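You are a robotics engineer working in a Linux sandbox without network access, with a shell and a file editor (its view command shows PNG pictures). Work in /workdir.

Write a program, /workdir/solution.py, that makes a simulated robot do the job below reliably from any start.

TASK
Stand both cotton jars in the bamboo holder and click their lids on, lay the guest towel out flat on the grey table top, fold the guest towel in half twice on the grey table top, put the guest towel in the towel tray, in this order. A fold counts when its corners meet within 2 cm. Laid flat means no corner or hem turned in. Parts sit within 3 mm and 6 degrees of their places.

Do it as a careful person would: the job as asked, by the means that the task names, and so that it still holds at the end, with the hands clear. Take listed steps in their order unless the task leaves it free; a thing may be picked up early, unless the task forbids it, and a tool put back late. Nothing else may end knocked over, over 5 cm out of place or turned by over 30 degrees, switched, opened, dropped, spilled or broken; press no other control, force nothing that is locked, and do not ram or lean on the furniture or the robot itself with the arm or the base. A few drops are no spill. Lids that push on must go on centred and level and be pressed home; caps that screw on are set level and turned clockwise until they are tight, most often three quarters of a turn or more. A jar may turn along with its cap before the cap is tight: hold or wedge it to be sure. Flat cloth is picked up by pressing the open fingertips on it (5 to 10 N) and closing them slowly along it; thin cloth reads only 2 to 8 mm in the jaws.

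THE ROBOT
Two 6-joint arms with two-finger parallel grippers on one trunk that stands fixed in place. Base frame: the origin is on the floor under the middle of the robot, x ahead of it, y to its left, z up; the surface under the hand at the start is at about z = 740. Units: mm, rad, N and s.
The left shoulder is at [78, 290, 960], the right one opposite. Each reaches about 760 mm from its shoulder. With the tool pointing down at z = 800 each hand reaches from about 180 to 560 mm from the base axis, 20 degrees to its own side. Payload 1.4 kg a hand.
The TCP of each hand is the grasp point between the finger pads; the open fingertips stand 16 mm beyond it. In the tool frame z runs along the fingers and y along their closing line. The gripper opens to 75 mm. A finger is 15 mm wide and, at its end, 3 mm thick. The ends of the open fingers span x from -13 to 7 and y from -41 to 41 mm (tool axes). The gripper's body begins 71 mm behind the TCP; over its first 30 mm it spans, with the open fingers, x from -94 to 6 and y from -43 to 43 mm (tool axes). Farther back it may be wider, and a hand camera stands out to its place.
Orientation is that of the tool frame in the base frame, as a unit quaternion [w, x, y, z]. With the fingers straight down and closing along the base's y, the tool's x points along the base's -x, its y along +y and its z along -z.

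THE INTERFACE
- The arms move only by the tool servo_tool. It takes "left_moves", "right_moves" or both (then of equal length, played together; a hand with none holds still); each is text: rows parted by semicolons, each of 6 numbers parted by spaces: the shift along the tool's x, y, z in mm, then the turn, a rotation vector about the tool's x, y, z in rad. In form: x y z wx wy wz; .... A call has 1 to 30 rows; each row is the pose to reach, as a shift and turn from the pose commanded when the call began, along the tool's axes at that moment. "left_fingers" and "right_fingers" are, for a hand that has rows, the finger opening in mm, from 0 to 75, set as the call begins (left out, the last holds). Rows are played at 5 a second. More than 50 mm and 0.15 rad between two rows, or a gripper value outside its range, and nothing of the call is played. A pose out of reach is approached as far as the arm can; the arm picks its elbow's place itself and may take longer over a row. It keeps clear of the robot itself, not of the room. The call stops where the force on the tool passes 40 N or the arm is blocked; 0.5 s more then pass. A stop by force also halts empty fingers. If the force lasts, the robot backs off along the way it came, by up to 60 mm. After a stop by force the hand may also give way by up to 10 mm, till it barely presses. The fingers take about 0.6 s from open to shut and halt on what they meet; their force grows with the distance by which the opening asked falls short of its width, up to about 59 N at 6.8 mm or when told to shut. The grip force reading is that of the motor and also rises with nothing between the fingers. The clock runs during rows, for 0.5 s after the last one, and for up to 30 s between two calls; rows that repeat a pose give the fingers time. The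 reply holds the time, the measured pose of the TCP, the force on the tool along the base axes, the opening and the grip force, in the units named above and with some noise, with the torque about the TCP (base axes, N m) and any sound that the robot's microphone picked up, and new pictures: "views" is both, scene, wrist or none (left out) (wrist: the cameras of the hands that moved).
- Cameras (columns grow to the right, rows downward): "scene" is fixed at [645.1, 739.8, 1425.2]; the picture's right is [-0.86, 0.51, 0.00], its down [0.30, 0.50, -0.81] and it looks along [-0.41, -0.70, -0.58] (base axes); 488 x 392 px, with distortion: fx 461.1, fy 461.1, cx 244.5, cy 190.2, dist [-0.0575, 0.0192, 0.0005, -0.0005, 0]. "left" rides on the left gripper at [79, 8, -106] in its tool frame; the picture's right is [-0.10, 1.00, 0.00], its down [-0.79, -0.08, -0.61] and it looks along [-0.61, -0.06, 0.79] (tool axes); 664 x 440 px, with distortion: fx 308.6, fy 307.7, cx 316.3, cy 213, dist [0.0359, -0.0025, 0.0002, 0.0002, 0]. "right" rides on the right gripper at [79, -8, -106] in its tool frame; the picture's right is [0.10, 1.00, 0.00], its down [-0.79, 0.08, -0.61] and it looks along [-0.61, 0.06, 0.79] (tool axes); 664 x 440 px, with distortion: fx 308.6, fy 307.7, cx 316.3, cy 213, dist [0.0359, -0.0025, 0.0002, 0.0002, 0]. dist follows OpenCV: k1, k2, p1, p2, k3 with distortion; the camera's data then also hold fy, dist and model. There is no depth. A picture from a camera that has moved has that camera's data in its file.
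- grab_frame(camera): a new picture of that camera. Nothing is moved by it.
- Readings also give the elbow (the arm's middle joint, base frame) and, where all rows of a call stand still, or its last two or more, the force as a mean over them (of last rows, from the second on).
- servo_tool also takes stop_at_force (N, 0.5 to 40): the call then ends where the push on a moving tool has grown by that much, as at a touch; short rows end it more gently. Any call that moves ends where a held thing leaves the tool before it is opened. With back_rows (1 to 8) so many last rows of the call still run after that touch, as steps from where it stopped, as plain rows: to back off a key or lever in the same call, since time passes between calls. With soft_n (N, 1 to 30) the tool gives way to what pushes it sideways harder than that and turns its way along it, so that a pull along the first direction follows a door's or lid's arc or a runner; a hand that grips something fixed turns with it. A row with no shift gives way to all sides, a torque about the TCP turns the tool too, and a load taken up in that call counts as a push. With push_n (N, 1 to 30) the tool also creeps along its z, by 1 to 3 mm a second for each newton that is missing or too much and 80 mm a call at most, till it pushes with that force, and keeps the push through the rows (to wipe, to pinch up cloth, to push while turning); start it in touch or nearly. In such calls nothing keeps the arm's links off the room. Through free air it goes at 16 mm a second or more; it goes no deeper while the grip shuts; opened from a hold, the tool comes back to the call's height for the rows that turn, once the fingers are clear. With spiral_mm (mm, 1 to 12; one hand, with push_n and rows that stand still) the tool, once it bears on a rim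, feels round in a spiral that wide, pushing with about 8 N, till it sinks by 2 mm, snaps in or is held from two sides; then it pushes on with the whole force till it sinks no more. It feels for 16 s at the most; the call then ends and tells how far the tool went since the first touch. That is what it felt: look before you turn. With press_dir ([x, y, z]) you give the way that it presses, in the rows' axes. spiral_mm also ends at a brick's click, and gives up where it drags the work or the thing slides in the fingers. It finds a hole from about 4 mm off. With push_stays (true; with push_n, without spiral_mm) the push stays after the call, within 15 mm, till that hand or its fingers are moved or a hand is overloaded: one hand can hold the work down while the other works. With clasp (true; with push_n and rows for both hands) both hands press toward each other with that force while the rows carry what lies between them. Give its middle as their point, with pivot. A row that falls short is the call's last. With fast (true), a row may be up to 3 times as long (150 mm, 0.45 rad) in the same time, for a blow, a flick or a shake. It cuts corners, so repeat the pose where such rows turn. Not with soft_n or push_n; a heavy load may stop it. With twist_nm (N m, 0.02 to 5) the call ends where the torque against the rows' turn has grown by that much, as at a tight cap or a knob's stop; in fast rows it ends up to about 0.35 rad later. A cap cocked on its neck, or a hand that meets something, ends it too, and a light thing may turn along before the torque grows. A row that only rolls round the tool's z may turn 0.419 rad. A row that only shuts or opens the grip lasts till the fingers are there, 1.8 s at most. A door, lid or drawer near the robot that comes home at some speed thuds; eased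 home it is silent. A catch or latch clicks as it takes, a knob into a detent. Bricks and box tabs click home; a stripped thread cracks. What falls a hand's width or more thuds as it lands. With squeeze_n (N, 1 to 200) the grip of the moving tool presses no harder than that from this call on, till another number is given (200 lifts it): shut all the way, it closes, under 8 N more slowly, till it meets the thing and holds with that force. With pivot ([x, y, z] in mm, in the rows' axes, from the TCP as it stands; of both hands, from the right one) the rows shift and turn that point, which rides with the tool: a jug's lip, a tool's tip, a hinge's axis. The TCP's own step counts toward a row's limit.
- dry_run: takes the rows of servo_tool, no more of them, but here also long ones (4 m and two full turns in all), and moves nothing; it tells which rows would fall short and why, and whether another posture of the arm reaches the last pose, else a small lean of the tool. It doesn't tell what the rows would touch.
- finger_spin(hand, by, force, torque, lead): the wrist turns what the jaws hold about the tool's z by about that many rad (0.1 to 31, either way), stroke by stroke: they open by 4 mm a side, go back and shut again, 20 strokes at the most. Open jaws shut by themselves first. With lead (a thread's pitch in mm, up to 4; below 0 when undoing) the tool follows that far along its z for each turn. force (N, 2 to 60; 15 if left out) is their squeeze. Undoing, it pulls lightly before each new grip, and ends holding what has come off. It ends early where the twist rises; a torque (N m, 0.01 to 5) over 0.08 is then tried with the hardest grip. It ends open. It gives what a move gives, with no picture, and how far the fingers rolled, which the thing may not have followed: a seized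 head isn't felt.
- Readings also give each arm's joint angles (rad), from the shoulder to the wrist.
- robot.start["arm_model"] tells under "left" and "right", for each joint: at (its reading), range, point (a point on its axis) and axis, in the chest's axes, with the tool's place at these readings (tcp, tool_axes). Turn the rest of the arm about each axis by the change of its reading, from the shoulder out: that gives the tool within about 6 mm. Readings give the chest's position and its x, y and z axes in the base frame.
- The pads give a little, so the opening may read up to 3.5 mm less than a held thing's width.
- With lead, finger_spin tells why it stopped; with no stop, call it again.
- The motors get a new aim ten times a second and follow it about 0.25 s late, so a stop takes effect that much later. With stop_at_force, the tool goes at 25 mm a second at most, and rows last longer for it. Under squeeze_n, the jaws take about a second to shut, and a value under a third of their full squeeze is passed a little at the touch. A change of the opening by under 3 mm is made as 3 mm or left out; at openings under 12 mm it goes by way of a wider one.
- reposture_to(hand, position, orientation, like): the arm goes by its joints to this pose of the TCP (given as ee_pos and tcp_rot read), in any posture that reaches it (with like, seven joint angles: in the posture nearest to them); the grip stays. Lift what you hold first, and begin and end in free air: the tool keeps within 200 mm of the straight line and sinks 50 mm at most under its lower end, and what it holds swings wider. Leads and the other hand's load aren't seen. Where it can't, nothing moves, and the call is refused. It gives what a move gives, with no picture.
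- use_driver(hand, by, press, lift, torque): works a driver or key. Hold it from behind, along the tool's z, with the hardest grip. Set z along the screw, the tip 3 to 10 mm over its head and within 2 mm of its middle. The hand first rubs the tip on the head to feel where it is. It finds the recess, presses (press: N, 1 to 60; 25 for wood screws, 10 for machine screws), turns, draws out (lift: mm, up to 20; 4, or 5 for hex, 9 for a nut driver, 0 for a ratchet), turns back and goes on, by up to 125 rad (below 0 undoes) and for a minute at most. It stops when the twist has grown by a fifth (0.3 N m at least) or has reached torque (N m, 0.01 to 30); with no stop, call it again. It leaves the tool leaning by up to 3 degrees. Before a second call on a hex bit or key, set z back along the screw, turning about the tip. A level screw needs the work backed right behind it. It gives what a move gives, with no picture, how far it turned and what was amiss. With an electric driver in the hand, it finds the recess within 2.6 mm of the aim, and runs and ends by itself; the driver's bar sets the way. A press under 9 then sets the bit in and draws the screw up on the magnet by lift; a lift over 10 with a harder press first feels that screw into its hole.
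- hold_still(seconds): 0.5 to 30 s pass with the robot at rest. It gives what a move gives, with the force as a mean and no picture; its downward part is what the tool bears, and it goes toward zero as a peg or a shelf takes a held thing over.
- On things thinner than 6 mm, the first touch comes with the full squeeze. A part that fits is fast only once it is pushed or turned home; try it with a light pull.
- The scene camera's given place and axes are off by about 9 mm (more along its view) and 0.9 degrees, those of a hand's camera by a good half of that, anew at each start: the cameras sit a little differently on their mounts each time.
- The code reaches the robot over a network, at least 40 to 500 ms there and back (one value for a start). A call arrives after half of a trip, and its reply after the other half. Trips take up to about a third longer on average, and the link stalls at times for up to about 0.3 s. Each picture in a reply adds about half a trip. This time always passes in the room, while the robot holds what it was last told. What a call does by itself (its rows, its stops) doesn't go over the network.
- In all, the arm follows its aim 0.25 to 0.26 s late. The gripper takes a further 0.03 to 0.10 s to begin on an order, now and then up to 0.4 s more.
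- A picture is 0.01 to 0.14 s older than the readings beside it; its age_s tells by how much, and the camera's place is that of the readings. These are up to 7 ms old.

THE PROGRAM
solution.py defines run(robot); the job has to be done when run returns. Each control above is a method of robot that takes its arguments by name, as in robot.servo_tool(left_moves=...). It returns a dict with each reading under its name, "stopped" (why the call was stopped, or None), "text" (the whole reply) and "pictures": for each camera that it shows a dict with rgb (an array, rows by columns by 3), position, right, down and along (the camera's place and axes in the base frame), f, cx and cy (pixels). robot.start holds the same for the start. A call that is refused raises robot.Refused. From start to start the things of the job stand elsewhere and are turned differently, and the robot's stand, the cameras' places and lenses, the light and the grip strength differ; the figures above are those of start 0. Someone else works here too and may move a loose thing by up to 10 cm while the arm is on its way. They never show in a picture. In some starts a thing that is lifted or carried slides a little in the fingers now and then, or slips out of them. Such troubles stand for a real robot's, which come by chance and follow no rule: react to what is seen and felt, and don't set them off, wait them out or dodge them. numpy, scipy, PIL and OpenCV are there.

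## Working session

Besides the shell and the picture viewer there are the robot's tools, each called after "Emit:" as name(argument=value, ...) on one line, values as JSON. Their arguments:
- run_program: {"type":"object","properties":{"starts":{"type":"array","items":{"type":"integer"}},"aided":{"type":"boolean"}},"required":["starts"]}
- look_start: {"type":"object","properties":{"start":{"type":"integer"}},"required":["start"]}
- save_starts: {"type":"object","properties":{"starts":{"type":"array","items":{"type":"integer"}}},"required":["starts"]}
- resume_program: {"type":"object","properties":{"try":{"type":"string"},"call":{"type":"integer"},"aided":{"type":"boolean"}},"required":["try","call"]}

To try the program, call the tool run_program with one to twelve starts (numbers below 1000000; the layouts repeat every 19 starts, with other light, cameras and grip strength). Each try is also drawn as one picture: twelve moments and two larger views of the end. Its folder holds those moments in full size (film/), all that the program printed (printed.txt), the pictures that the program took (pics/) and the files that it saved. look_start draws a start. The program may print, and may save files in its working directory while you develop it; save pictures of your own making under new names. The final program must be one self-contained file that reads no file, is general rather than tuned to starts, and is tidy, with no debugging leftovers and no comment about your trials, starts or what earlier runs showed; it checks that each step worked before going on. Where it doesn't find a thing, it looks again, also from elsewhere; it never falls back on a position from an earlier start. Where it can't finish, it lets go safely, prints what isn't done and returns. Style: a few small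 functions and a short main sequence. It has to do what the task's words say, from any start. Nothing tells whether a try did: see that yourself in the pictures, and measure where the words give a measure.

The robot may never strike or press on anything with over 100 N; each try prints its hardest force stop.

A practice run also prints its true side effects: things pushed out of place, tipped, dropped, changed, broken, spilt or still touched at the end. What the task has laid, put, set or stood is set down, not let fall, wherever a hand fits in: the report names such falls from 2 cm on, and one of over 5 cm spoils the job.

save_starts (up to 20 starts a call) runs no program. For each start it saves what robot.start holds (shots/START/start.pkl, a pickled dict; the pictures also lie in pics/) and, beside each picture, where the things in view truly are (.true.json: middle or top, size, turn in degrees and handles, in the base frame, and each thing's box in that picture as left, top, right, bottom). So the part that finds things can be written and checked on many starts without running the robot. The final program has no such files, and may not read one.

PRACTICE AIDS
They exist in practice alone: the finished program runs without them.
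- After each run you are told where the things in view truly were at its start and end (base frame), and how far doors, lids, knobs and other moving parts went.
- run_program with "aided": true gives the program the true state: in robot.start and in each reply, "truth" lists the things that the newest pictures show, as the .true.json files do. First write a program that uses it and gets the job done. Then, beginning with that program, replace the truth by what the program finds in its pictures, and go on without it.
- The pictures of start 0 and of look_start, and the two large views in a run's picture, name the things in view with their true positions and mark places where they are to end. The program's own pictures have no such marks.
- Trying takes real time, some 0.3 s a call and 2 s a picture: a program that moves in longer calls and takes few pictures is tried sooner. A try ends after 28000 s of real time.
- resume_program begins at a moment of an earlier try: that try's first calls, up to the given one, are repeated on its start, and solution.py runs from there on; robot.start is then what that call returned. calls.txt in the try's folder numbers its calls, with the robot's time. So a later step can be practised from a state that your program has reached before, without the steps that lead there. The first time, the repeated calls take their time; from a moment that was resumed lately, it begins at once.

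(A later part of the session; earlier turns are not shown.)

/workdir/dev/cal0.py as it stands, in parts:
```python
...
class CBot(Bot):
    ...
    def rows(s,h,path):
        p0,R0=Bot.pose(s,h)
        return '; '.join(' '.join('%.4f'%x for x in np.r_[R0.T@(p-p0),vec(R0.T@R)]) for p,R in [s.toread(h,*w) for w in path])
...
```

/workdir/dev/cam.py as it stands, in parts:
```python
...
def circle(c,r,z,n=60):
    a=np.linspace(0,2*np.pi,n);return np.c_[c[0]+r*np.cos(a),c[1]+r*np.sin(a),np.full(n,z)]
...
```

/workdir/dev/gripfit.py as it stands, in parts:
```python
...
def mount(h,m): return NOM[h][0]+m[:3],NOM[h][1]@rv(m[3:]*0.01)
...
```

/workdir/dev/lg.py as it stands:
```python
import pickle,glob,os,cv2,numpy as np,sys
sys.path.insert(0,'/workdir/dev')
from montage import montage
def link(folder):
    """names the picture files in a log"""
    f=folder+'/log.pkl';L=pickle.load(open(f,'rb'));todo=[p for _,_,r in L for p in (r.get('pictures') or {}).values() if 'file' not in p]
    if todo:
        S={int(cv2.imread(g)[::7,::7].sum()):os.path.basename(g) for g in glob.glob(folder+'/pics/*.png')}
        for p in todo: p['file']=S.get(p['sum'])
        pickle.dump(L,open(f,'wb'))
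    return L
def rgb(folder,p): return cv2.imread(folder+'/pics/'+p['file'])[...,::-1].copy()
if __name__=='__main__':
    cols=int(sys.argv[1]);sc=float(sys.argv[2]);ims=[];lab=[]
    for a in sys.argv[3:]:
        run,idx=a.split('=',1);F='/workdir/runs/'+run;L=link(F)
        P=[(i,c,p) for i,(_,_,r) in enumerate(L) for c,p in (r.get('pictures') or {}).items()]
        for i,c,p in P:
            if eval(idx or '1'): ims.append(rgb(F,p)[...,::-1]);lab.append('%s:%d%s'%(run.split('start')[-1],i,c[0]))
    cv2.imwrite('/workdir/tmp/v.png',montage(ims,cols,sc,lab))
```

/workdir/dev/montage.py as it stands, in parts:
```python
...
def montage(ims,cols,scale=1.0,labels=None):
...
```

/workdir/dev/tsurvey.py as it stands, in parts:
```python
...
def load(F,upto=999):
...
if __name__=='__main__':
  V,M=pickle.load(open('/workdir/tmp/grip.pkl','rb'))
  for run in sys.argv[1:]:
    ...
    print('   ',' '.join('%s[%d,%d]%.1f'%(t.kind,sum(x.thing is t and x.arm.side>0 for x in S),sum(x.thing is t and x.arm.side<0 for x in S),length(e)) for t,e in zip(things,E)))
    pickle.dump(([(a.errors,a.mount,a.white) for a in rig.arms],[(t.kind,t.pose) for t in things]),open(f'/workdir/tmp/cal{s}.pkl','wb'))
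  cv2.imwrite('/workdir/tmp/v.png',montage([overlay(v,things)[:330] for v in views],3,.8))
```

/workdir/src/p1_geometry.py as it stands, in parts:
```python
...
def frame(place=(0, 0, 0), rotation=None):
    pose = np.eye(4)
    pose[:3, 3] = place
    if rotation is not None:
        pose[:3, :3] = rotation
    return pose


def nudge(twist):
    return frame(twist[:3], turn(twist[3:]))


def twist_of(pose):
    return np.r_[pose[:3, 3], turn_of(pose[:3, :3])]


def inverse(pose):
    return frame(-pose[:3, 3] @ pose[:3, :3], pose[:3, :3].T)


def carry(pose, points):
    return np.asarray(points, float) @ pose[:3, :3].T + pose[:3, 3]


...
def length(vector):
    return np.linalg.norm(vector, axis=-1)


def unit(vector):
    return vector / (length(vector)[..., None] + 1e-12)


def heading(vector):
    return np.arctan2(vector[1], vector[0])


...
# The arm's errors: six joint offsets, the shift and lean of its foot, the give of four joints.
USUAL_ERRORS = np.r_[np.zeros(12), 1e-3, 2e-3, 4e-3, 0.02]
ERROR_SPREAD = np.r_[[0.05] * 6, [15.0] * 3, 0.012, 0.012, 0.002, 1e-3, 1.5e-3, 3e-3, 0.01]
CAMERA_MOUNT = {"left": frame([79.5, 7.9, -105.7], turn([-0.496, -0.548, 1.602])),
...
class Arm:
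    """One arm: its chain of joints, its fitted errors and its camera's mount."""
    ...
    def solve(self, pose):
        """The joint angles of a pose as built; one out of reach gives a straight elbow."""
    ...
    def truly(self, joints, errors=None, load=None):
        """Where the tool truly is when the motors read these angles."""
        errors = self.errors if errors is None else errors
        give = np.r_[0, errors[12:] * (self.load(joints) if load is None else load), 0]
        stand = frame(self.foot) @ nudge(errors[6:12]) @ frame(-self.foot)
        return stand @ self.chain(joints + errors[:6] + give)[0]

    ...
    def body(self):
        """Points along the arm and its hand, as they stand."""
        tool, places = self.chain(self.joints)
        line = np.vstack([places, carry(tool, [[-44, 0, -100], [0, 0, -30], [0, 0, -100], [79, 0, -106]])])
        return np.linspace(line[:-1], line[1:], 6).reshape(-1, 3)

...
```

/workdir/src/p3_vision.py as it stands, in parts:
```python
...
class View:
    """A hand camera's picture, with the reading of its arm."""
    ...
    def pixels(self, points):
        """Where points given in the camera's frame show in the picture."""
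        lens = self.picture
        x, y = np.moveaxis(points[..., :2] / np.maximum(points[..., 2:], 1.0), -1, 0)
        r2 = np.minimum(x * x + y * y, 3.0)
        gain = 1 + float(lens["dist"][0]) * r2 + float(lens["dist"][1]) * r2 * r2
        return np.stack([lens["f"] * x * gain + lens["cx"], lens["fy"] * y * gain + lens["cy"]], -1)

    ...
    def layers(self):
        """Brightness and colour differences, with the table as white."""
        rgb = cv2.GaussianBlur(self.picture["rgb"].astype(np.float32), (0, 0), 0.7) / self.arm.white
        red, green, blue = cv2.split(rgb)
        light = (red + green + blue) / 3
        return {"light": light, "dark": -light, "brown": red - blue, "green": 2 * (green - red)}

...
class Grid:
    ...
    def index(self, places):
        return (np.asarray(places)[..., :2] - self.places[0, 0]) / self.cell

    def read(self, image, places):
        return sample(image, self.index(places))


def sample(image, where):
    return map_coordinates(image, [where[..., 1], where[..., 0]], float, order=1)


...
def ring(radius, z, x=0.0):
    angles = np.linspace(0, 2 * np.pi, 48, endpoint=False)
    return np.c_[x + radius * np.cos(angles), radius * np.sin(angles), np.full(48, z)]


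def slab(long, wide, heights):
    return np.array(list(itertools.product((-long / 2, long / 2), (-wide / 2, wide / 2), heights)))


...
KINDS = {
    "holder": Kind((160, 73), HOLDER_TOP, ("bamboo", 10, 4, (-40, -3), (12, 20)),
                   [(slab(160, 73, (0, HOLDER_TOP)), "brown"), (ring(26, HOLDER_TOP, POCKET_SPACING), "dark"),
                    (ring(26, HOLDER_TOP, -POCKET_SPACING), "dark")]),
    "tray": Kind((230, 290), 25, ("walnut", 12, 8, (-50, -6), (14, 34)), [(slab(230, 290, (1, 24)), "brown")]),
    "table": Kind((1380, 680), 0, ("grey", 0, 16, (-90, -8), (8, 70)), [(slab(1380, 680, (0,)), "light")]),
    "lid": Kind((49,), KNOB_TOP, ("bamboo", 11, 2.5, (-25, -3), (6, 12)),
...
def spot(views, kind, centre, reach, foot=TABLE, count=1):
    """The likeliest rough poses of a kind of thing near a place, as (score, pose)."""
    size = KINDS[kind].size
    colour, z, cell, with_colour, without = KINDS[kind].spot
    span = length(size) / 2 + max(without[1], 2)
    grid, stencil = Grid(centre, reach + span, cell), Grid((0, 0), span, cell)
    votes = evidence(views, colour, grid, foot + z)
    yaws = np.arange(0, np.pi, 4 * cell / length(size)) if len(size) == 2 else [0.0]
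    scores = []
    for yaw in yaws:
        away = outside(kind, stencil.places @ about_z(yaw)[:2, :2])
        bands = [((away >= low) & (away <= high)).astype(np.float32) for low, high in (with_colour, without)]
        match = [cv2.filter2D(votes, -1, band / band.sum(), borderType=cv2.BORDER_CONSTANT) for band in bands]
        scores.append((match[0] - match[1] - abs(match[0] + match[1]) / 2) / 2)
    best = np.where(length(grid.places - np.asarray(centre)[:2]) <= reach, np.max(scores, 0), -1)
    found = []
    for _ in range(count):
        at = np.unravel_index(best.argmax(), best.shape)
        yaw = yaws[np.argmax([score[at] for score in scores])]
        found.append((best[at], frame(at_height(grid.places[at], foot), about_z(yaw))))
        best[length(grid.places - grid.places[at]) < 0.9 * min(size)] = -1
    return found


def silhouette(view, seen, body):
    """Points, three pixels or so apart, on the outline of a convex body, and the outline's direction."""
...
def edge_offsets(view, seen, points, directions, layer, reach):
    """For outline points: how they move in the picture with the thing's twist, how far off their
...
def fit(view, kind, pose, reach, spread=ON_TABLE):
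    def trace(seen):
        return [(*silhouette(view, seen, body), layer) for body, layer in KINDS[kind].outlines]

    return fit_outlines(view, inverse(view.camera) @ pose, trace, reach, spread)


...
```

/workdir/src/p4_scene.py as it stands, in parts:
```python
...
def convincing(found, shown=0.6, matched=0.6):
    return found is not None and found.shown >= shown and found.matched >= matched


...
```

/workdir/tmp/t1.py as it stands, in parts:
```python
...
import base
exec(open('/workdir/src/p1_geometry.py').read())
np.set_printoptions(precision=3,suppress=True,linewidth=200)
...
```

View /workdir/tmp/v.png

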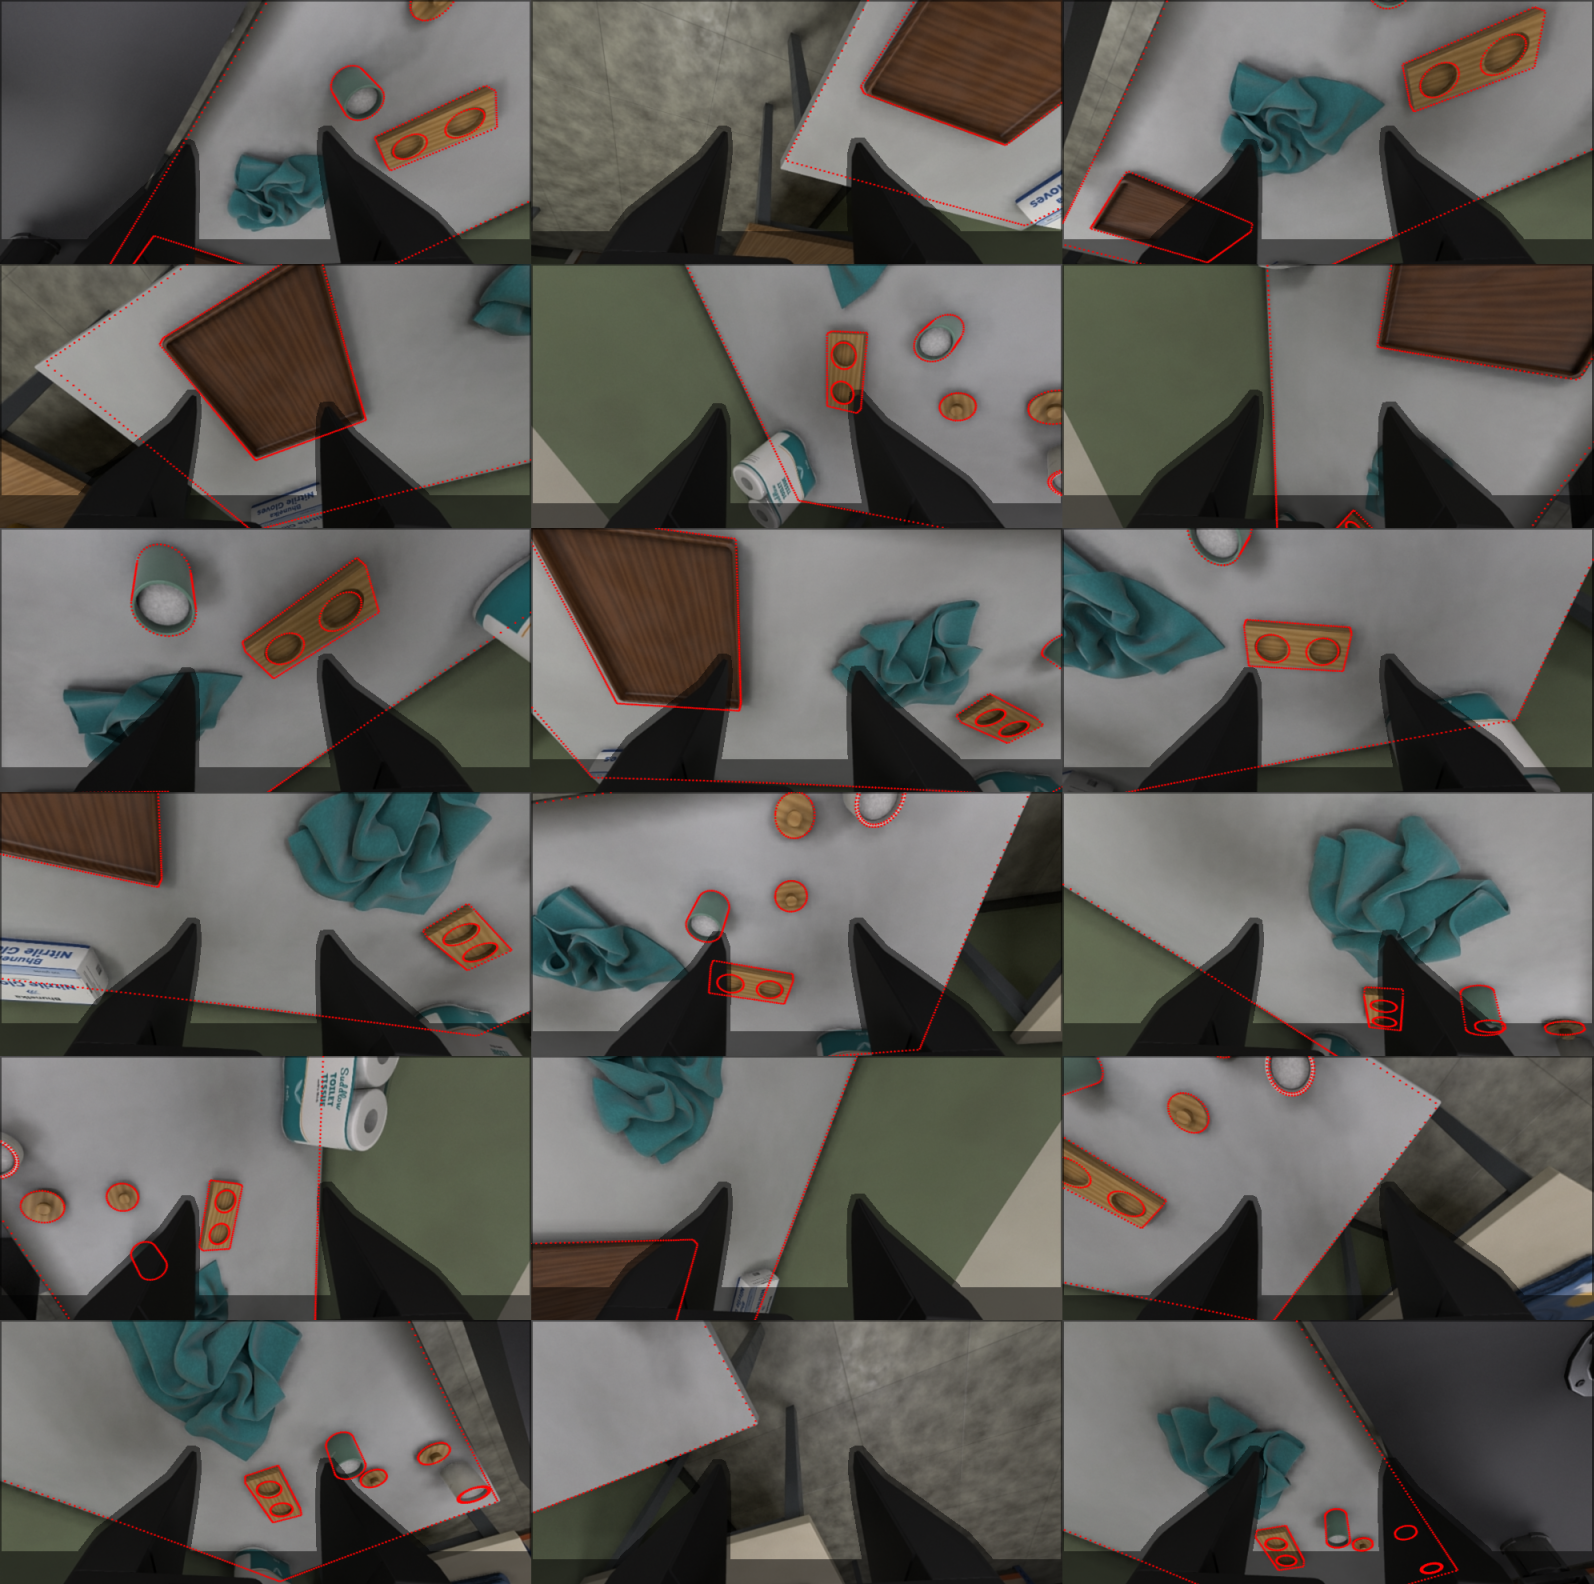

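```bash
cd /workdir && python3 - <<'EOF'
s=open('/workdir/src/p3_vision.py').read()
s=s.replace("1380, 680","1400, 700")
s=s.replace('''        bands = [((away >= low) & (away <= high)).astype(np.float32) for low, high in (with_colour, without)]
        match = [cv2.filter2D(votes, -1, band / band.sum(), borderType=cv2.BORDER_CONSTANT) for band in bands]
        scores.append((match[0] - match[1] - abs(match[0] + match[1]) / 2) / 2)
''','''        within, around = ((away >= low) & (away <= high) for low, high in (with_colour, without))
        pattern = (within / within.sum() - around / around.sum()) / 2
        scores.append(cv2.filter2D(votes, -1, pattern.astype(np.float32), borderType=cv2.BORDER_CONSTANT))
''')
s=s.replace('("bamboo", 10, 4,','("bamboo", 10, 5,').replace('("walnut", 12, 8,','("walnut", 12, 10,')
s=s.replace('''    return np.linalg.norm(vector, axis=-1)''','')
open('/workdir/src/p3_vision.py','w').write(s)
s=open('/workdir/src/p1_geometry.py').read()
s=s.replace('''    return np.linalg.norm(vector, axis=-1)''','''    return np.sqrt(np.einsum("...i,...i", vector, vector))''')
open('/workdir/src/p1_geometry.py','w').write(s)
s=open('/workdir/dev/tsurvey.py').read()
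s=s.replace("    pickle.dump((","""    for x,m in zip(S,mis):
        d=twist_of(inverse(x.thing.pose)@x.arm.truly(x.joints)@x.arm.mount@x.fit.seen);Z.setdefault(x.thing.kind,[]).append([d[2],m,x.fit.matched,x.fit.shown])
    pickle.dump((""").replace("  V,M=pickle","  Z={};V,M=pickle").replace("  cv2.imwrite(","  for k,v in Z.items(): print(k,np.percentile(v,[10,50,90],axis=0).T.tolist().__repr__()[:0],*np.percentile(v,[10,50,90],axis=0).T)\n  cv2.imwrite(")
open('/workdir/dev/tsurvey.py','w').write(s)
EOF
python3 -m cProfile -s tottime dev/tsurvey.py 009_start0 | head -30 | cut -c1-170; python3 dev/tsurvey.py 009_start{1,2,3,4,5,6,7,8,9}
```

```text
009_start0 16s mount [0.03 0.15 0.07 0.11 0.12 0.24] gauge [-17.35  -7.54] mis [ 4.37  7.66 12.14]
    holder[8,5]1.7 tray[1,6]4.7 table[9,8]0.8 lid[4,2]0.8 lid[3,1]1.7 green jar[5,2]1.2 white jar[2,1]1.8
holder  [-17.01  -5.07  -0.11] [4.66 7.31 9.52] [0.63 0.72 0.85] [0.52 0.99 1.  ]
table  [-1.28 -0.14  1.51] [1.65 3.25 5.8 ] [0.73 0.93 1.  ] [0.09 0.17 0.2 ]
green jar  [-2.35  0.43  3.55] [2.66 4.04 5.36] [0.74 0.88 0.94] [0.63 1.   1.  ]
tray  [-3.26 -0.55  5.41] [2.29 5.38 7.03] [0.9  0.94 0.95] [0.24 0.42 0.75]
lid  [-10.01  -5.13  -1.88] [2.63 4.53 5.85] [0.95 1.   1.  ] [0.72 1.   1.  ]
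white jar  [-1.04  1.19  1.75] [1.61 1.69 1.74] [0.73 0.98 0.98] [0.56 0.62 0.93]
         4621159 function calls (4605869 primitive calls) in 16.915 seconds

   Ordered by: internal time

   ncalls  tottime  percall  cumtime  percall filename:lineno(function)
     1124    4.078    0.004    4.078    0.004 {filter2D}
     4519    1.143    0.000    1.401    0.000 p3_vision:21(pixels)
      108    0.738    0.007    2.884    0.027 p3_vision:67(from_above)
    87367    0.712    0.000    0.712    0.000 {Rodrigues}
    51882    0.619    0.000    0.857    0.000 _index_tricks_impl.py:344(__getitem__)
    12151    0.554    0.000    1.415    0.000 p1_geometry:137(chain)
     4118    0.530    0.000    0.530    0.000 {built-in method scipy.ndimage._nd_image.geometric_transform}
    45501    0.501    0.000    0.501    0.000 {built-in method numpy._core._multiarray_umath.c_einsum}
    31726    0.442    0.000    1.211    0.000 p1_geometry:30(turn_of)
    42878    0.383    0.000    0.383    0.000 {method 'reduce' of 'numpy.ufunc' objects}
      188    0.345    0.002    0.347    0.002 _shape_base_impl.py:676(dstack)
     2057    0.329    0.000    1.379    0.001 p3_vision:203(edge_offsets)
      644    0.284    0.000    3.941    0.006 p4_scene:34(misfits)
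     2227    0.258    0.000    0.381    0.000 p3_vision:196(along)
      216    0.253    0.001    0.253    0.001 {remap}
    31726    0.234    0.000    0.280    0.000 _function_base_impl.py:3772(sinc)
    91158    0.221    0.000    0.307    0.000 _twodim_base_impl.py:176(eye)
009_start1 12s mount [0.09 0.11 0.05 0.15 0.22 0.22] gauge [-1.45 23.31] mis [ 2.55  8.64 13.77]
    holder[0,8]0.9 table[5,9]0.8 lid[0,0]366.8 lid[0,0]381.3 white jar[0,5]1.3
009_start2 15s mount [0.06 0.15 0.12 0.19 0.1  0.33] gauge [-9.43 -3.32] mis [3.31 8.15 9.85]
    holder[8,5]0.3 tray[1,6]4.0 table[9,9]0.9 lid[2,0]1.4 lid[4,4]0.7 green jar[4,1]1.7 white jar[4,2]1.0
009_start3 12s mount [0.1  0.04 0.08 0.05 0.16 0.08] gauge [5.41 1.9 ] mis [ 4.21  8.04 19.3 ]
    holder[6,7]1.7 table[0,1]598.8 lid[5,5]1.8 lid[5,5]1.4 green jar[4,5]2.1 white jar[3,3]0.7
009_start4 13s mount [0.12 0.25 0.29 0.31 0.09 0.53] gauge [-8.25  1.85] mis [ 2.97  8.27 14.02]
    holder[8,3]1.9 tray[1,6]4.5 table[9,9]1.3 lid[5,3]0.7 lid[3,4]0.9 green jar[3,4]0.9 white jar[5,4]0.8
009_start5 14s mount [0.11 0.14 0.18 0.16 0.12 0.29] gauge [-2.93  2.49] mis [ 3.76  8.56 12.57]
    holder[8,3]1.7 tray[3,8]3.8 table[8,8]4.7 lid[4,2]1.8 lid[0,1]1.6 green jar[6,0]1.5 white jar[4,1]3.0
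009_start6 12s mount [0.03 0.05 0.08 0.06 0.18 0.1 ] gauge [-8.62  2.22] mis [ 3.42  6.73 14.87]
    holder[5,1]3.2 tray[5,9]7.2 table[4,6]10.2 lid[4,0]3.3 lid[2,1]5.3 green jar[4,0]3.9 white jar[4,1]2.6
009_start7 17s mount [0.05 0.12 0.14 0.23 0.03 0.28] gauge [-1.85  6.09] mis [ 4.46  8.59 32.82]
    holder[8,2]1.0 tray[1,7]5.5 table[9,7]1.4 lid[5,1]1.5 lid[4,4]1.5 green jar[6,3]1.6 white jar[4,0]2.0
009_start8 15s mount [0.03 0.09 0.18 0.1  0.18 0.17] gauge [-2.2  -1.92] mis [3.76 7.5  9.9 ]
    holder[6,8]0.7 table[8,9]1.5 lid[8,3]1.3 lid[5,3]0.5 green jar[6,4]0.2 white jar[1,5]1.4
009_start9 13s mount [0.04 0.02 0.02 0.07 0.03 0.05] gauge [ 3.91 -5.17] mis [ 3.4   8.21 12.6 ]
    holder[8,3]0.7 tray[2,9]4.1 table[9,9]0.8 lid[7,1]1.1 lid[7,0]1.7 green jar[7,2]1.9 white jar[7,2]1.2
table  [-1.41  0.2   2.56] [1.41 2.45 5.94] [0.71 0.94 1.  ] [0.08 0.15 0.23]
holder  [-17.83  -5.9    0.44] [4.55 7.42 9.98] [0.61 0.7  0.89] [0.39 0.86 1.  ]
white jar  [-1.24  0.95  3.36] [1.41 2.28 3.51] [0.57 0.96 1.  ] [0.67 1.   1.  ]
lid  [-7.37 -2.61  0.46] [2.06 3.62 7.65] [0.88 1.   1.  ] [0.6 1.  1. ]
tray  [-3.73 -0.06  6.93] [2.34 3.59 7.49] [0.84 0.92 0.97] [0.12 0.43 0.83]
green jar  [-3.12  0.08  2.98] [2.35 3.92 6.55] [0.74 0.85 0.94] [0.58 1.   1.  ]
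```

```bash
cd /workdir && cat > tmp/t5.py <<'EOF'
import sys;sys.path.insert(0,'/workdir/dev')
from tsurvey import *
cal,th=pickle.load(open('tmp/cal0.pkl','rb'));arms={h:Arm(h) for h in('left','right')}
for a,c in zip(arms.values(),cal): a.errors,a.mount,a.white=c
L=pickle.load(open('runs/006_start0/log.pkl','rb'));views=[]
for d in L:
    if d['cam']=='scene': continue
    a=arms[d['cam']];w,x,y,z=d['r'][a.name+'_tcp_rot'];a.joints=a.solve(frame(d['r'][a.name+'_ee_pos'],Rotation.from_quat([x,y,z,w]).as_matrix()));a.opening=75
    views.append(View(a,d['pic'],np.zeros((0,3))))
ims=[]
for kind in('holder','lid','tray'):
    pose=[p for k,p in th if k==kind][0];C=[]
    for v in views:
        f=fit(v,kind,pose,8,ROUGHLY)
        if f and f.shown>(.9 if kind!='tray' else .3): C.append((length(f.seen[:3,3]),v,f))
    for _,v,f in sorted(C,key=lambda c:c[0])[:3]:
        P=np.vstack([carry(f.seen,silhouette(v,f.seen,b)[0]) for b,_ in KINDS[kind].outlines]);U=v.pixels(P);c=(U.min(0)+U.max(0))/2;w=np.ptp(U,axis=0).max()/2+8
        if kind=='tray':
            K=v.pixels(carry(f.seen,slab(230,290,(24,))));K=[k for k in K if sample(v.clear,k[None])[0]>.5]
            if not K: continue
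            c=K[0];w=60
        s=250/w;im=cv2.warpAffine(v.picture['rgb'][...,::-1],np.array([[s,0,250-s*c[0]],[0,s,200-s*c[1]]]),(500,400),flags=cv2.INTER_CUBIC)
        im=cv2.convertScaleAbs(im,alpha=1.4)
        for u in (U-c)*s+[250,200]:
            if abs(u).max()<1000: cv2.circle(im,(u*16).astype(int).tolist(),14,(255,0,0),-1,cv2.LINE_AA,4)
        ims.append(im)
cv2.imwrite('tmp/v.png',montage(ims,3))
EOF
python3 tmp/t5.py
```

```text
(no output)
```

View /workdir/tmp/v.png

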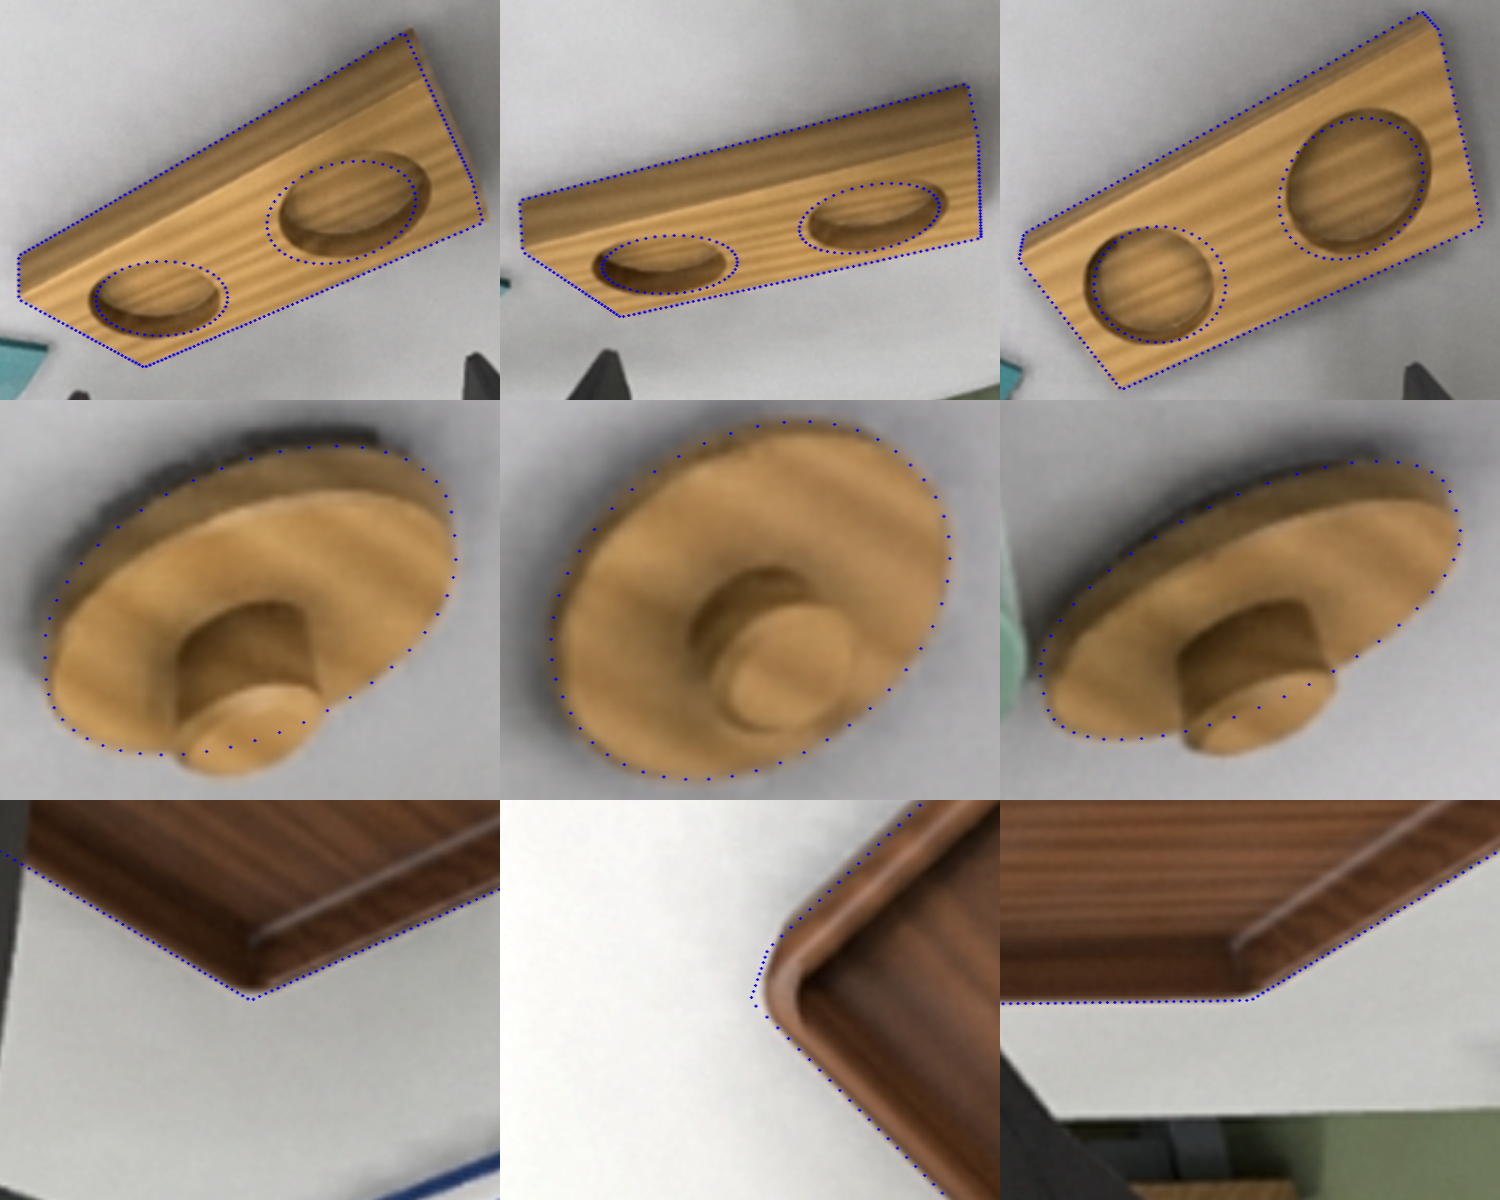

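```bash
cd /workdir && cat > dev/fitdims.py <<'EOF'
import sys;sys.path.insert(0,'/workdir/dev')
from tsurvey import *
D=dict(hl=160,hw=73,h0=0,h1=20,pr=26,pd=42.5,pz=20,lr=24.5,l0=7,l1=13,gr=24.5,g0=1.5,g1=69,wi=21.7,wo=24.3,wz=69.5,tl=230,tw=290,t0=1,t1=24,tb=0,Tl=1400,Tw=700,b_brown=0,b_dark=0,b_light=0,b_green=0)
def bodies(k,d):
    if k=='holder': return [(slab(d['hl'],d['hw'],(d['h0'],d['h1'])),'brown'),(ring(d['pr'],d['pz'],d['pd']),'dark'),(ring(d['pr'],d['pz'],-d['pd']),'dark')]
    if k=='lid': return [(np.vstack([ring(d['lr'],d['l0']),ring(d['lr'],d['l1'])]),'brown')]
    if k=='green jar': return [(np.vstack([ring(d['gr'],d['g0']),ring(d['gr'],d['g1'])]),'green')]
    if k=='white jar': return [(ring(d['wi'],d['wz']),'dark'),(ring(d['wo'],d['wz']),'light')]
    if k=='tray': return [(slab(d['tl'],d['tw'],(d['t0'],d['t1'])),'brown')]
    return [(slab(d['Tl'],d['Tw'],(0,)),'light')]
def pts(v,seen,body,B2):
    near=carry(seen,body)
    i=cv2.convexHull((near[:,:2]/near[:,2:]).astype(np.float32),returnPoints=False)[:,0] if near[:,2].min()>30 else cv2.convexHull(body[:,:2].astype(np.float32),clockwise=True,returnPoints=False)[:,0]
    j=np.roll(i,-1);n=np.maximum(1,length(body[i]-body[j])/max(length(near).min()/100,length(np.ptp(body,axis=0))/150)).astype(int)
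    s=np.concatenate([(np.arange(m)+.5)/m for m in n])[:,None];i=np.repeat(i,n);j=np.repeat(j,n)
    return body[i]*(1-s)+body[j]*s,unit(body[j]-body[i]),np.array([b[i]*(1-s)+b[j]*s for b in B2])
runs=[]
for s in (0,2,4,5,7,8,9):
    rig,views,truth=load('/workdir/runs/009_start%d'%s);cal,th=pickle.load(open(f'tmp/cal{s}.pkl','rb'))
    for a,c in zip(rig.arms,cal): a.errors,a.mount,a.white=c
    if s==0:
        for d in pickle.load(open('runs/006_start0/log.pkl','rb')):
            if d['cam']=='scene': continue
            a=rig.arms[d['cam']=='right'];w,x,y,z=d['r'][a.name+'_tcp_rot'];a.joints=a.solve(frame(d['r'][a.name+'_ee_pos'],Rotation.from_quat([x,y,z,w]).as_matrix()));a.opening=75
            views.append(View(a,d['pic'],np.zeros((0,3))))
    T=[]
    for k,p in th:
        t=min([x for x in truth if x[0]==k],key=lambda x:length(x[1]-p[:2,3]));T.append([k,p,t])
    runs.append((rig,views,T))
keys=list(D);D0=dict(D);prior=np.array([.3 if k in('h0','h1','tb') else 1 if k[0]=='b' else 3 for k in keys])
for it,reach in enumerate((6,4,3,2,2,2)):
    for k in KINDS: KINDS[k]=KINDS[k]._replace(outlines=bodies(k,D))
    nd=len(keys);HH=np.diag(1/prior**2);gg=(np.array([D0[k]-D[k] for k in keys]))/prior**2;back=[];stat={}
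    B2={k:[bodies(k,dict(D,**{q:D[q]+1})) for q in keys] for k in KINDS}
    for rig,views,T in runs:
        n=nd+32+3*len(T);H=np.zeros((n,n));g=np.zeros(n)
        for v in views:
            C=v.camera;ai=rig.arms.index(v.arm);rows=[];rs=[];cams=[]
            Darm=np.array([twist_of(inverse(C)@v.arm.truly(v.joints,v.arm.errors+e*1e-4)@v.arm.mount)*1e4 for e in np.diag(ERROR_SPREAD)]).T
            for ti,(k,p,t) in enumerate(T):
                f=fit(v,k,p,reach+1,ROUGHLY)
                if not convincing(f,.45 if len(KINDS[k].size)==1 else .05,.5): continue
                seen=inverse(C)@p;dl=twist_of(inverse(seen)@f.seen)
                for bi,(b,layer) in enumerate(KINDS[k].outlines):
                    P,dr,P2=pts(v,f.seen,b,[x[bi][0] for x in B2[k]]);G,o,ins=edge_offsets(v,f.seen,P,dr,layer,2);ok=ins&(abs(o)<1.5)
                    if ok.sum()<5: continue
                    w=(np.sqrt(min(1,20/ok.sum()))/.25/np.hypot(1,o/.5)**2)[ok];G=G[ok];stat.setdefault((k,bi),[]).append([o[ok].mean(),o[ok].std()])
                    J=np.zeros((ok.sum(),n));J[:,:nd]=np.einsum('knj,nj->nk',(P2-P)[:,ok],G[:,:3]);J[:,keys.index('b_'+layer)]=1
                    pc=G[:,:3]@seen[:3,:3].T;Jc=-np.c_[pc,np.cross(carry(seen,P[ok]),pc)];J[:,nd+16*ai:nd+16*ai+16]=Jc@Darm;J[:,nd+32+3*ti:nd+35+3*ti]=G[:,[0,1,5]]
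                    rows.append(J*w[:,None]);rs.append((o[ok]+G@dl-D['b_'+layer])*w);cams.append(Jc*w[:,None]*np.array([.4]*3+[.001]*3))
            if rows:
                J=np.vstack(rows);r=np.concatenate(rs);B=np.vstack(cams);K=np.linalg.inv(np.eye(6)+B.T@B);JB=J.T@B
                H+=J.T@J-JB@K@JB.T;g+=J.T@r-JB@K@(B.T@r)
        for ai,a in enumerate(rig.arms):
            ix=nd+16*ai+np.arange(16);H[ix,ix]+=1;g[ix]-=(a.errors-USUAL_ERRORS)/ERROR_SPREAD
        for ti,(k,p,t) in enumerate(T):
            ix=nd+32+3*ti+np.arange(3);sg=np.array([.35,.35,.005])*(30 if it==0 else 1);dy=(np.radians(t[2])-heading(p[:,0])+np.pi/2)%np.pi-np.pi/2 if len(KINDS[k].size)==2 else 0
            H[ix,ix]+=1/sg**2;g[ix]+=np.r_[(t[1]-p[:2,3])@p[:2,:2],dy]/sg**2
        Hi=np.linalg.inv(H[nd:,nd:]);HH+=H[:nd,:nd]-H[:nd,nd:]@Hi@H[nd:,:nd];gg+=g[:nd]-H[:nd,nd:]@Hi@g[nd:];back.append((Hi,H[nd:,:nd],g[nd:]))
    dd=np.linalg.solve(HH,gg)
    for k,x in zip(keys,dd): D[k]+=x
    for (rig,views,T),(Hi,Hc,g) in zip(runs,back):
        x=Hi@(g-Hc@dd)
        for ai,a in enumerate(rig.arms): a.errors=a.errors+x[16*ai:16*ai+16]*ERROR_SPREAD
        for ti,t in enumerate(T): y=x[32+3*ti:35+3*ti];t[1]=t[1]@nudge([y[0],y[1],0,0,0,y[2]])
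print({k:round(float(v),2) for k,v in D.items()})
for k,v in stat.items(): print(k,np.median(v,0))
E=np.array([a.errors for r,_,_ in runs for a in r.arms])/np.r_[[.01]*6,1,1,1,[.01]*3,[.001]*4];print(E[:6]);print('mean',E[::2].mean(0),'\n',E[1::2].mean(0),'\nsd',E.std(0))
for r,_,T in runs[:4]: print([round(float(length(p[:2,3]-t[1])),1) for k,p,t in T])
EOF
time python3 dev/fitdims.py
```

```text
{'hl': 160.3, 'hw': 72.07, 'h0': 1.55, 'h1': 21.0, 'pr': 25.87, 'pd': 43.02, 'pz': 20.5, 'lr': 24.43, 'l0': 6.76, 'l1': 13.42, 'gr': 24.22, 'g0': 2.75, 'g1': 71.54, 'wi': 21.83, 'wo': 23.72, 'wz': 70.71, 'tl': 227.0, 'tw': 287.32, 't0': 5.58, 't1': 27.95, 'tb': 0.0, 'Tl': 1399.75, 'Tw': 695.92, 'b_brown': -0.3, 'b_dark': -0.12, 'b_light': 0.65, 'b_green': -0.07}
('holder', 0) [-0.04  0.24]
('holder', 1) [-0.02  0.29]
('holder', 2) [0.   0.29]
('table', 0) [0.   0.25]
('green jar', 0) [-0.07  0.44]
('tray', 0) [-0.01  0.32]
('lid', 0) [-0.01  0.28]
('white jar', 0) [-0.58  0.25]
('white jar', 1) [0.47 0.25]
[[  0.31   0.59  -0.19  -4.09   0.28  -3.69  -9.08  -0.33   1.88  -0.16  -1.87  -0.     0.96   0.95   5.54   9.12]
 [ -0.18  -1.21   0.18  -9.47  -2.35  -1.01 -22.74  -4.98   0.07  -0.27  -1.    -0.     1.36  -0.23   5.74  14.81]
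 [  0.63  -0.34  -1.04  -1.07   2.66   3.9   -2.53  -0.55  -0.17  -0.    -1.02  -0.     0.57   2.54   6.19  33.46]
 [  0.89  -0.91  -2.36  -5.32   2.34  -8.32 -15.12   1.97   0.16   0.16  -0.21   0.     1.01   3.06   2.45  27.66]
 [  0.86  -0.46  -1.44  -3.67   2.08   5.61  -9.99   2.48   2.47  -0.27  -0.41  -0.     0.7    2.38   4.24  45.39]
 [ -0.6    1.43   0.5   -2.24  -2.32  -5.22  -1.17  -1.52   4.49   0.15  -2.71  -0.     1.28   2.13   6.46  11.36]]
mean [ 0.21 -0.04 -0.8  -0.81  0.53  1.49 -2.45  1.01  0.71 -0.04 -1.2  -0.    0.77  1.91  5.29 27.77] 
 [ 0.81 -0.18 -0.96 -1.81  1.42 -1.99 -4.48 -2.15 -0.64  0.15 -1.46  0.    1.15  1.75  5.67 24.17] 
sd [ 0.73  0.93  0.82  3.59  2.3   4.45  8.43  2.96  2.44  0.27  0.64  0.    0.41  0.84  1.35 10.48]
[0.9, 1.2, 0.8, 0.5, 0.9, 0.5, 1.0]
[0.2, 0.9, 1.1, 0.6, 0.5, 0.5, 0.5]
[1.4, 1.1, 0.1, 0.2, 0.5, 0.6, 0.5]
[0.1, 2.4, 3.0, 1.0, 1.1, 0.8, 1.4]
real	0m49.580s
user	1m34.267s
sys	0m1.406s
```

```bash
cd /workdir && python3 - <<'EOF'
s=open('/workdir/src/p1_geometry.py').read()
s=s.replace('''USUAL_ERRORS = np.r_[np.zeros(12), 1e-3, 2e-3, 4e-3, 0.02]
ERROR_SPREAD = np.r_[[0.05] * 6, [15.0] * 3, 0.012, 0.012, 0.002, 1e-3, 1.5e-3, 3e-3, 0.01]''','''USUAL_ERRORS = np.r_[np.zeros(10), -0.012, 0, 1e-3, 1.8e-3, 5e-3, 0.025]
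ERROR_SPREAD = np.r_[0.02, 0.02, 0.02, 0.05, 0.04, 0.06, 12, 7, 6, 0.004, 0.008, 0.002, 5e-4, 1e-3, 2e-3, 0.01]''')
open('/workdir/src/p1_geometry.py','w').write(s)
s=open('/workdir/dev/fitdims.py').read()
s=s.replace("(0,)),'light')]","(d['Tz'],)),'light')]").replace("tb=0,","Tz=0,b_rim=0,").replace(".3 if k in('h0','h1','tb')",".02 if k in('h0','h1','pz') else .3 if k in ('Tl','Tw')").replace("h0=0,h1=20","h0=0.5,h1=19.8")
s=s.replace("J[:,keys.index('b_'+layer)]=1","bk,bs=('b_rim',2*bi-1) if k=='white jar' else ('b_'+layer,1);J[:,keys.index(bk)]=bs").replace("-D['b_'+layer]","-bs*D[bk]")
open('/workdir/dev/fitdims.py','w').write(s)
EOF
time python3 dev/fitdims.py
```

```text
{'hl': 160.41, 'hw': 72.11, 'h0': 0.6, 'h1': 19.94, 'pr': 25.87, 'pd': 43.07, 'pz': 19.75, 'lr': 24.4, 'l0': 6.07, 'l1': 12.69, 'gr': 24.3, 'g0': 1.9, 'g1': 70.86, 'wi': 22.41, 'wo': 23.77, 'wz': 69.86, 'tl': 227.01, 'tw': 287.42, 't0': 4.84, 't1': 26.91, 'Tz': -1.09, 'b_rim': 0.58, 'Tl': 1400.74, 'Tw': 697.05, 'b_brown': -0.26, 'b_dark': -0.12, 'b_light': 0.58, 'b_green': -0.14}
('holder', 0) [-0.04  0.24]
('holder', 1) [-0.02  0.29]
('holder', 2) [0.01 0.29]
('table', 0) [0.   0.24]
('green jar', 0) [-0.05  0.45]
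('tray', 0) [-0.01  0.33]
('lid', 0) [-0.01  0.27]
('white jar', 0) [-0.7  0.3]
('white jar', 1) [0.47 0.36]
[[  0.36   0.4   -0.37  -3.98   0.3   -3.67  -8.98  -0.31   1.29  -0.12  -1.69  -0.     1.03   1.11   5.6    9.04]
 [ -0.26  -0.91  -0.08  -9.58  -2.37  -1.02 -22.86  -4.96  -0.01  -0.24  -1.07  -0.     1.23   0.33   5.6   15.26]
 [  0.76  -0.23  -0.99  -0.91   2.73   4.03  -2.77  -0.28  -1.08  -0.05  -1.06  -0.01   0.69   1.94   6.57  34.51]
 [  0.9   -1.12  -1.37  -5.55   2.37  -8.26 -14.91   2.03  -0.26   0.13  -0.2    0.01   0.92   1.97   3.2   29.85]
 [  0.37   0.27  -0.95  -4.26   1.74   5.13 -11.6    2.12   2.5   -0.23  -0.9   -0.     0.63   1.8    6.    44.99]
 [ -0.55   1.58   0.8   -2.47  -2.29  -5.14  -1.6   -1.89   4.7    0.16  -2.75  -0.01   1.22   1.91   6.4   10.87]]
mean [ 0.12  0.06 -0.64 -0.96  0.48  1.4  -2.76  0.88  0.53 -0.02 -1.23 -0.    0.76  1.76  5.45 29.37] 
 [ 0.73 -0.22 -0.77 -1.82  1.41 -2.01 -4.53 -1.9  -1.4   0.12 -1.46  0.01  1.1   1.5   5.7  24.58] 
sd [ 0.72  0.87  0.64  3.68  2.3   4.39  8.55  2.82  3.17  0.23  0.61  0.01  0.33  0.52  1.   10.44]
[1.1, 1.3, 0.6, 0.6, 1.1, 0.4, 1.3]
[0.1, 0.8, 1.2, 0.6, 0.1, 0.9, 0.6]
[1.5, 1.5, 0.2, 0.4, 0.5, 0.8, 0.5]
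[0.4, 2.5, 3.0, 0.5, 1.6, 0.8, 1.0]
real	0m42.580s
user	1m22.232s
sys	0m1.026s
```

```bash
cd /workdir && cp src/p3_vision.py tmp/p3_bak.py && python3 - <<'EOF'
s=open('/workdir/src/p3_vision.py').read()
s=s.replace('''cv2.GaussianBlur(self.picture["rgb"].astype(np.float32), (0, 0), 0.7) / self.arm.white''','''cv2.GaussianBlur((self.picture["rgb"].astype(np.float32) / self.arm.white)**2.2, (0, 0), 0.7)''')
open('/workdir/src/p3_vision.py','w').write(s)
EOF
python3 dev/fitdims.py | head -10; cp tmp/p3_bak.py src/p3_vision.py
```

```text
{'hl': 157.87, 'hw': 70.29, 'h0': 0.47, 'h1': 19.86, 'pr': 25.66, 'pd': 42.76, 'pz': 19.97, 'lr': 23.61, 'l0': 12.73, 'l1': 13.38, 'gr': 23.71, 'g0': 1.89, 'g1': 70.56, 'wi': 22.27, 'wo': 23.49, 'wz': 69.86, 'tl': 228.46, 'tw': 287.71, 't0': 24.95, 't1': 25.34, 'Tz': -1.1, 'b_rim': 0.61, 'Tl': 1397.45, 'Tw': 696.55, 'b_brown': 0.31, 'b_dark': 0.01, 'b_light': -0.64, 'b_green': 0.54}
('holder', 0) [0.1  0.36]
('holder', 1) [-0.14  0.31]
('holder', 2) [-0.14  0.3 ]
('table', 0) [-0.    0.24]
('green jar', 0) [0.01 0.44]
('tray', 0) [0.   0.32]
('lid', 0) [0.01 0.3 ]
('white jar', 0) [-0.67  0.35]
('white jar', 1) [0.49 0.36]
```

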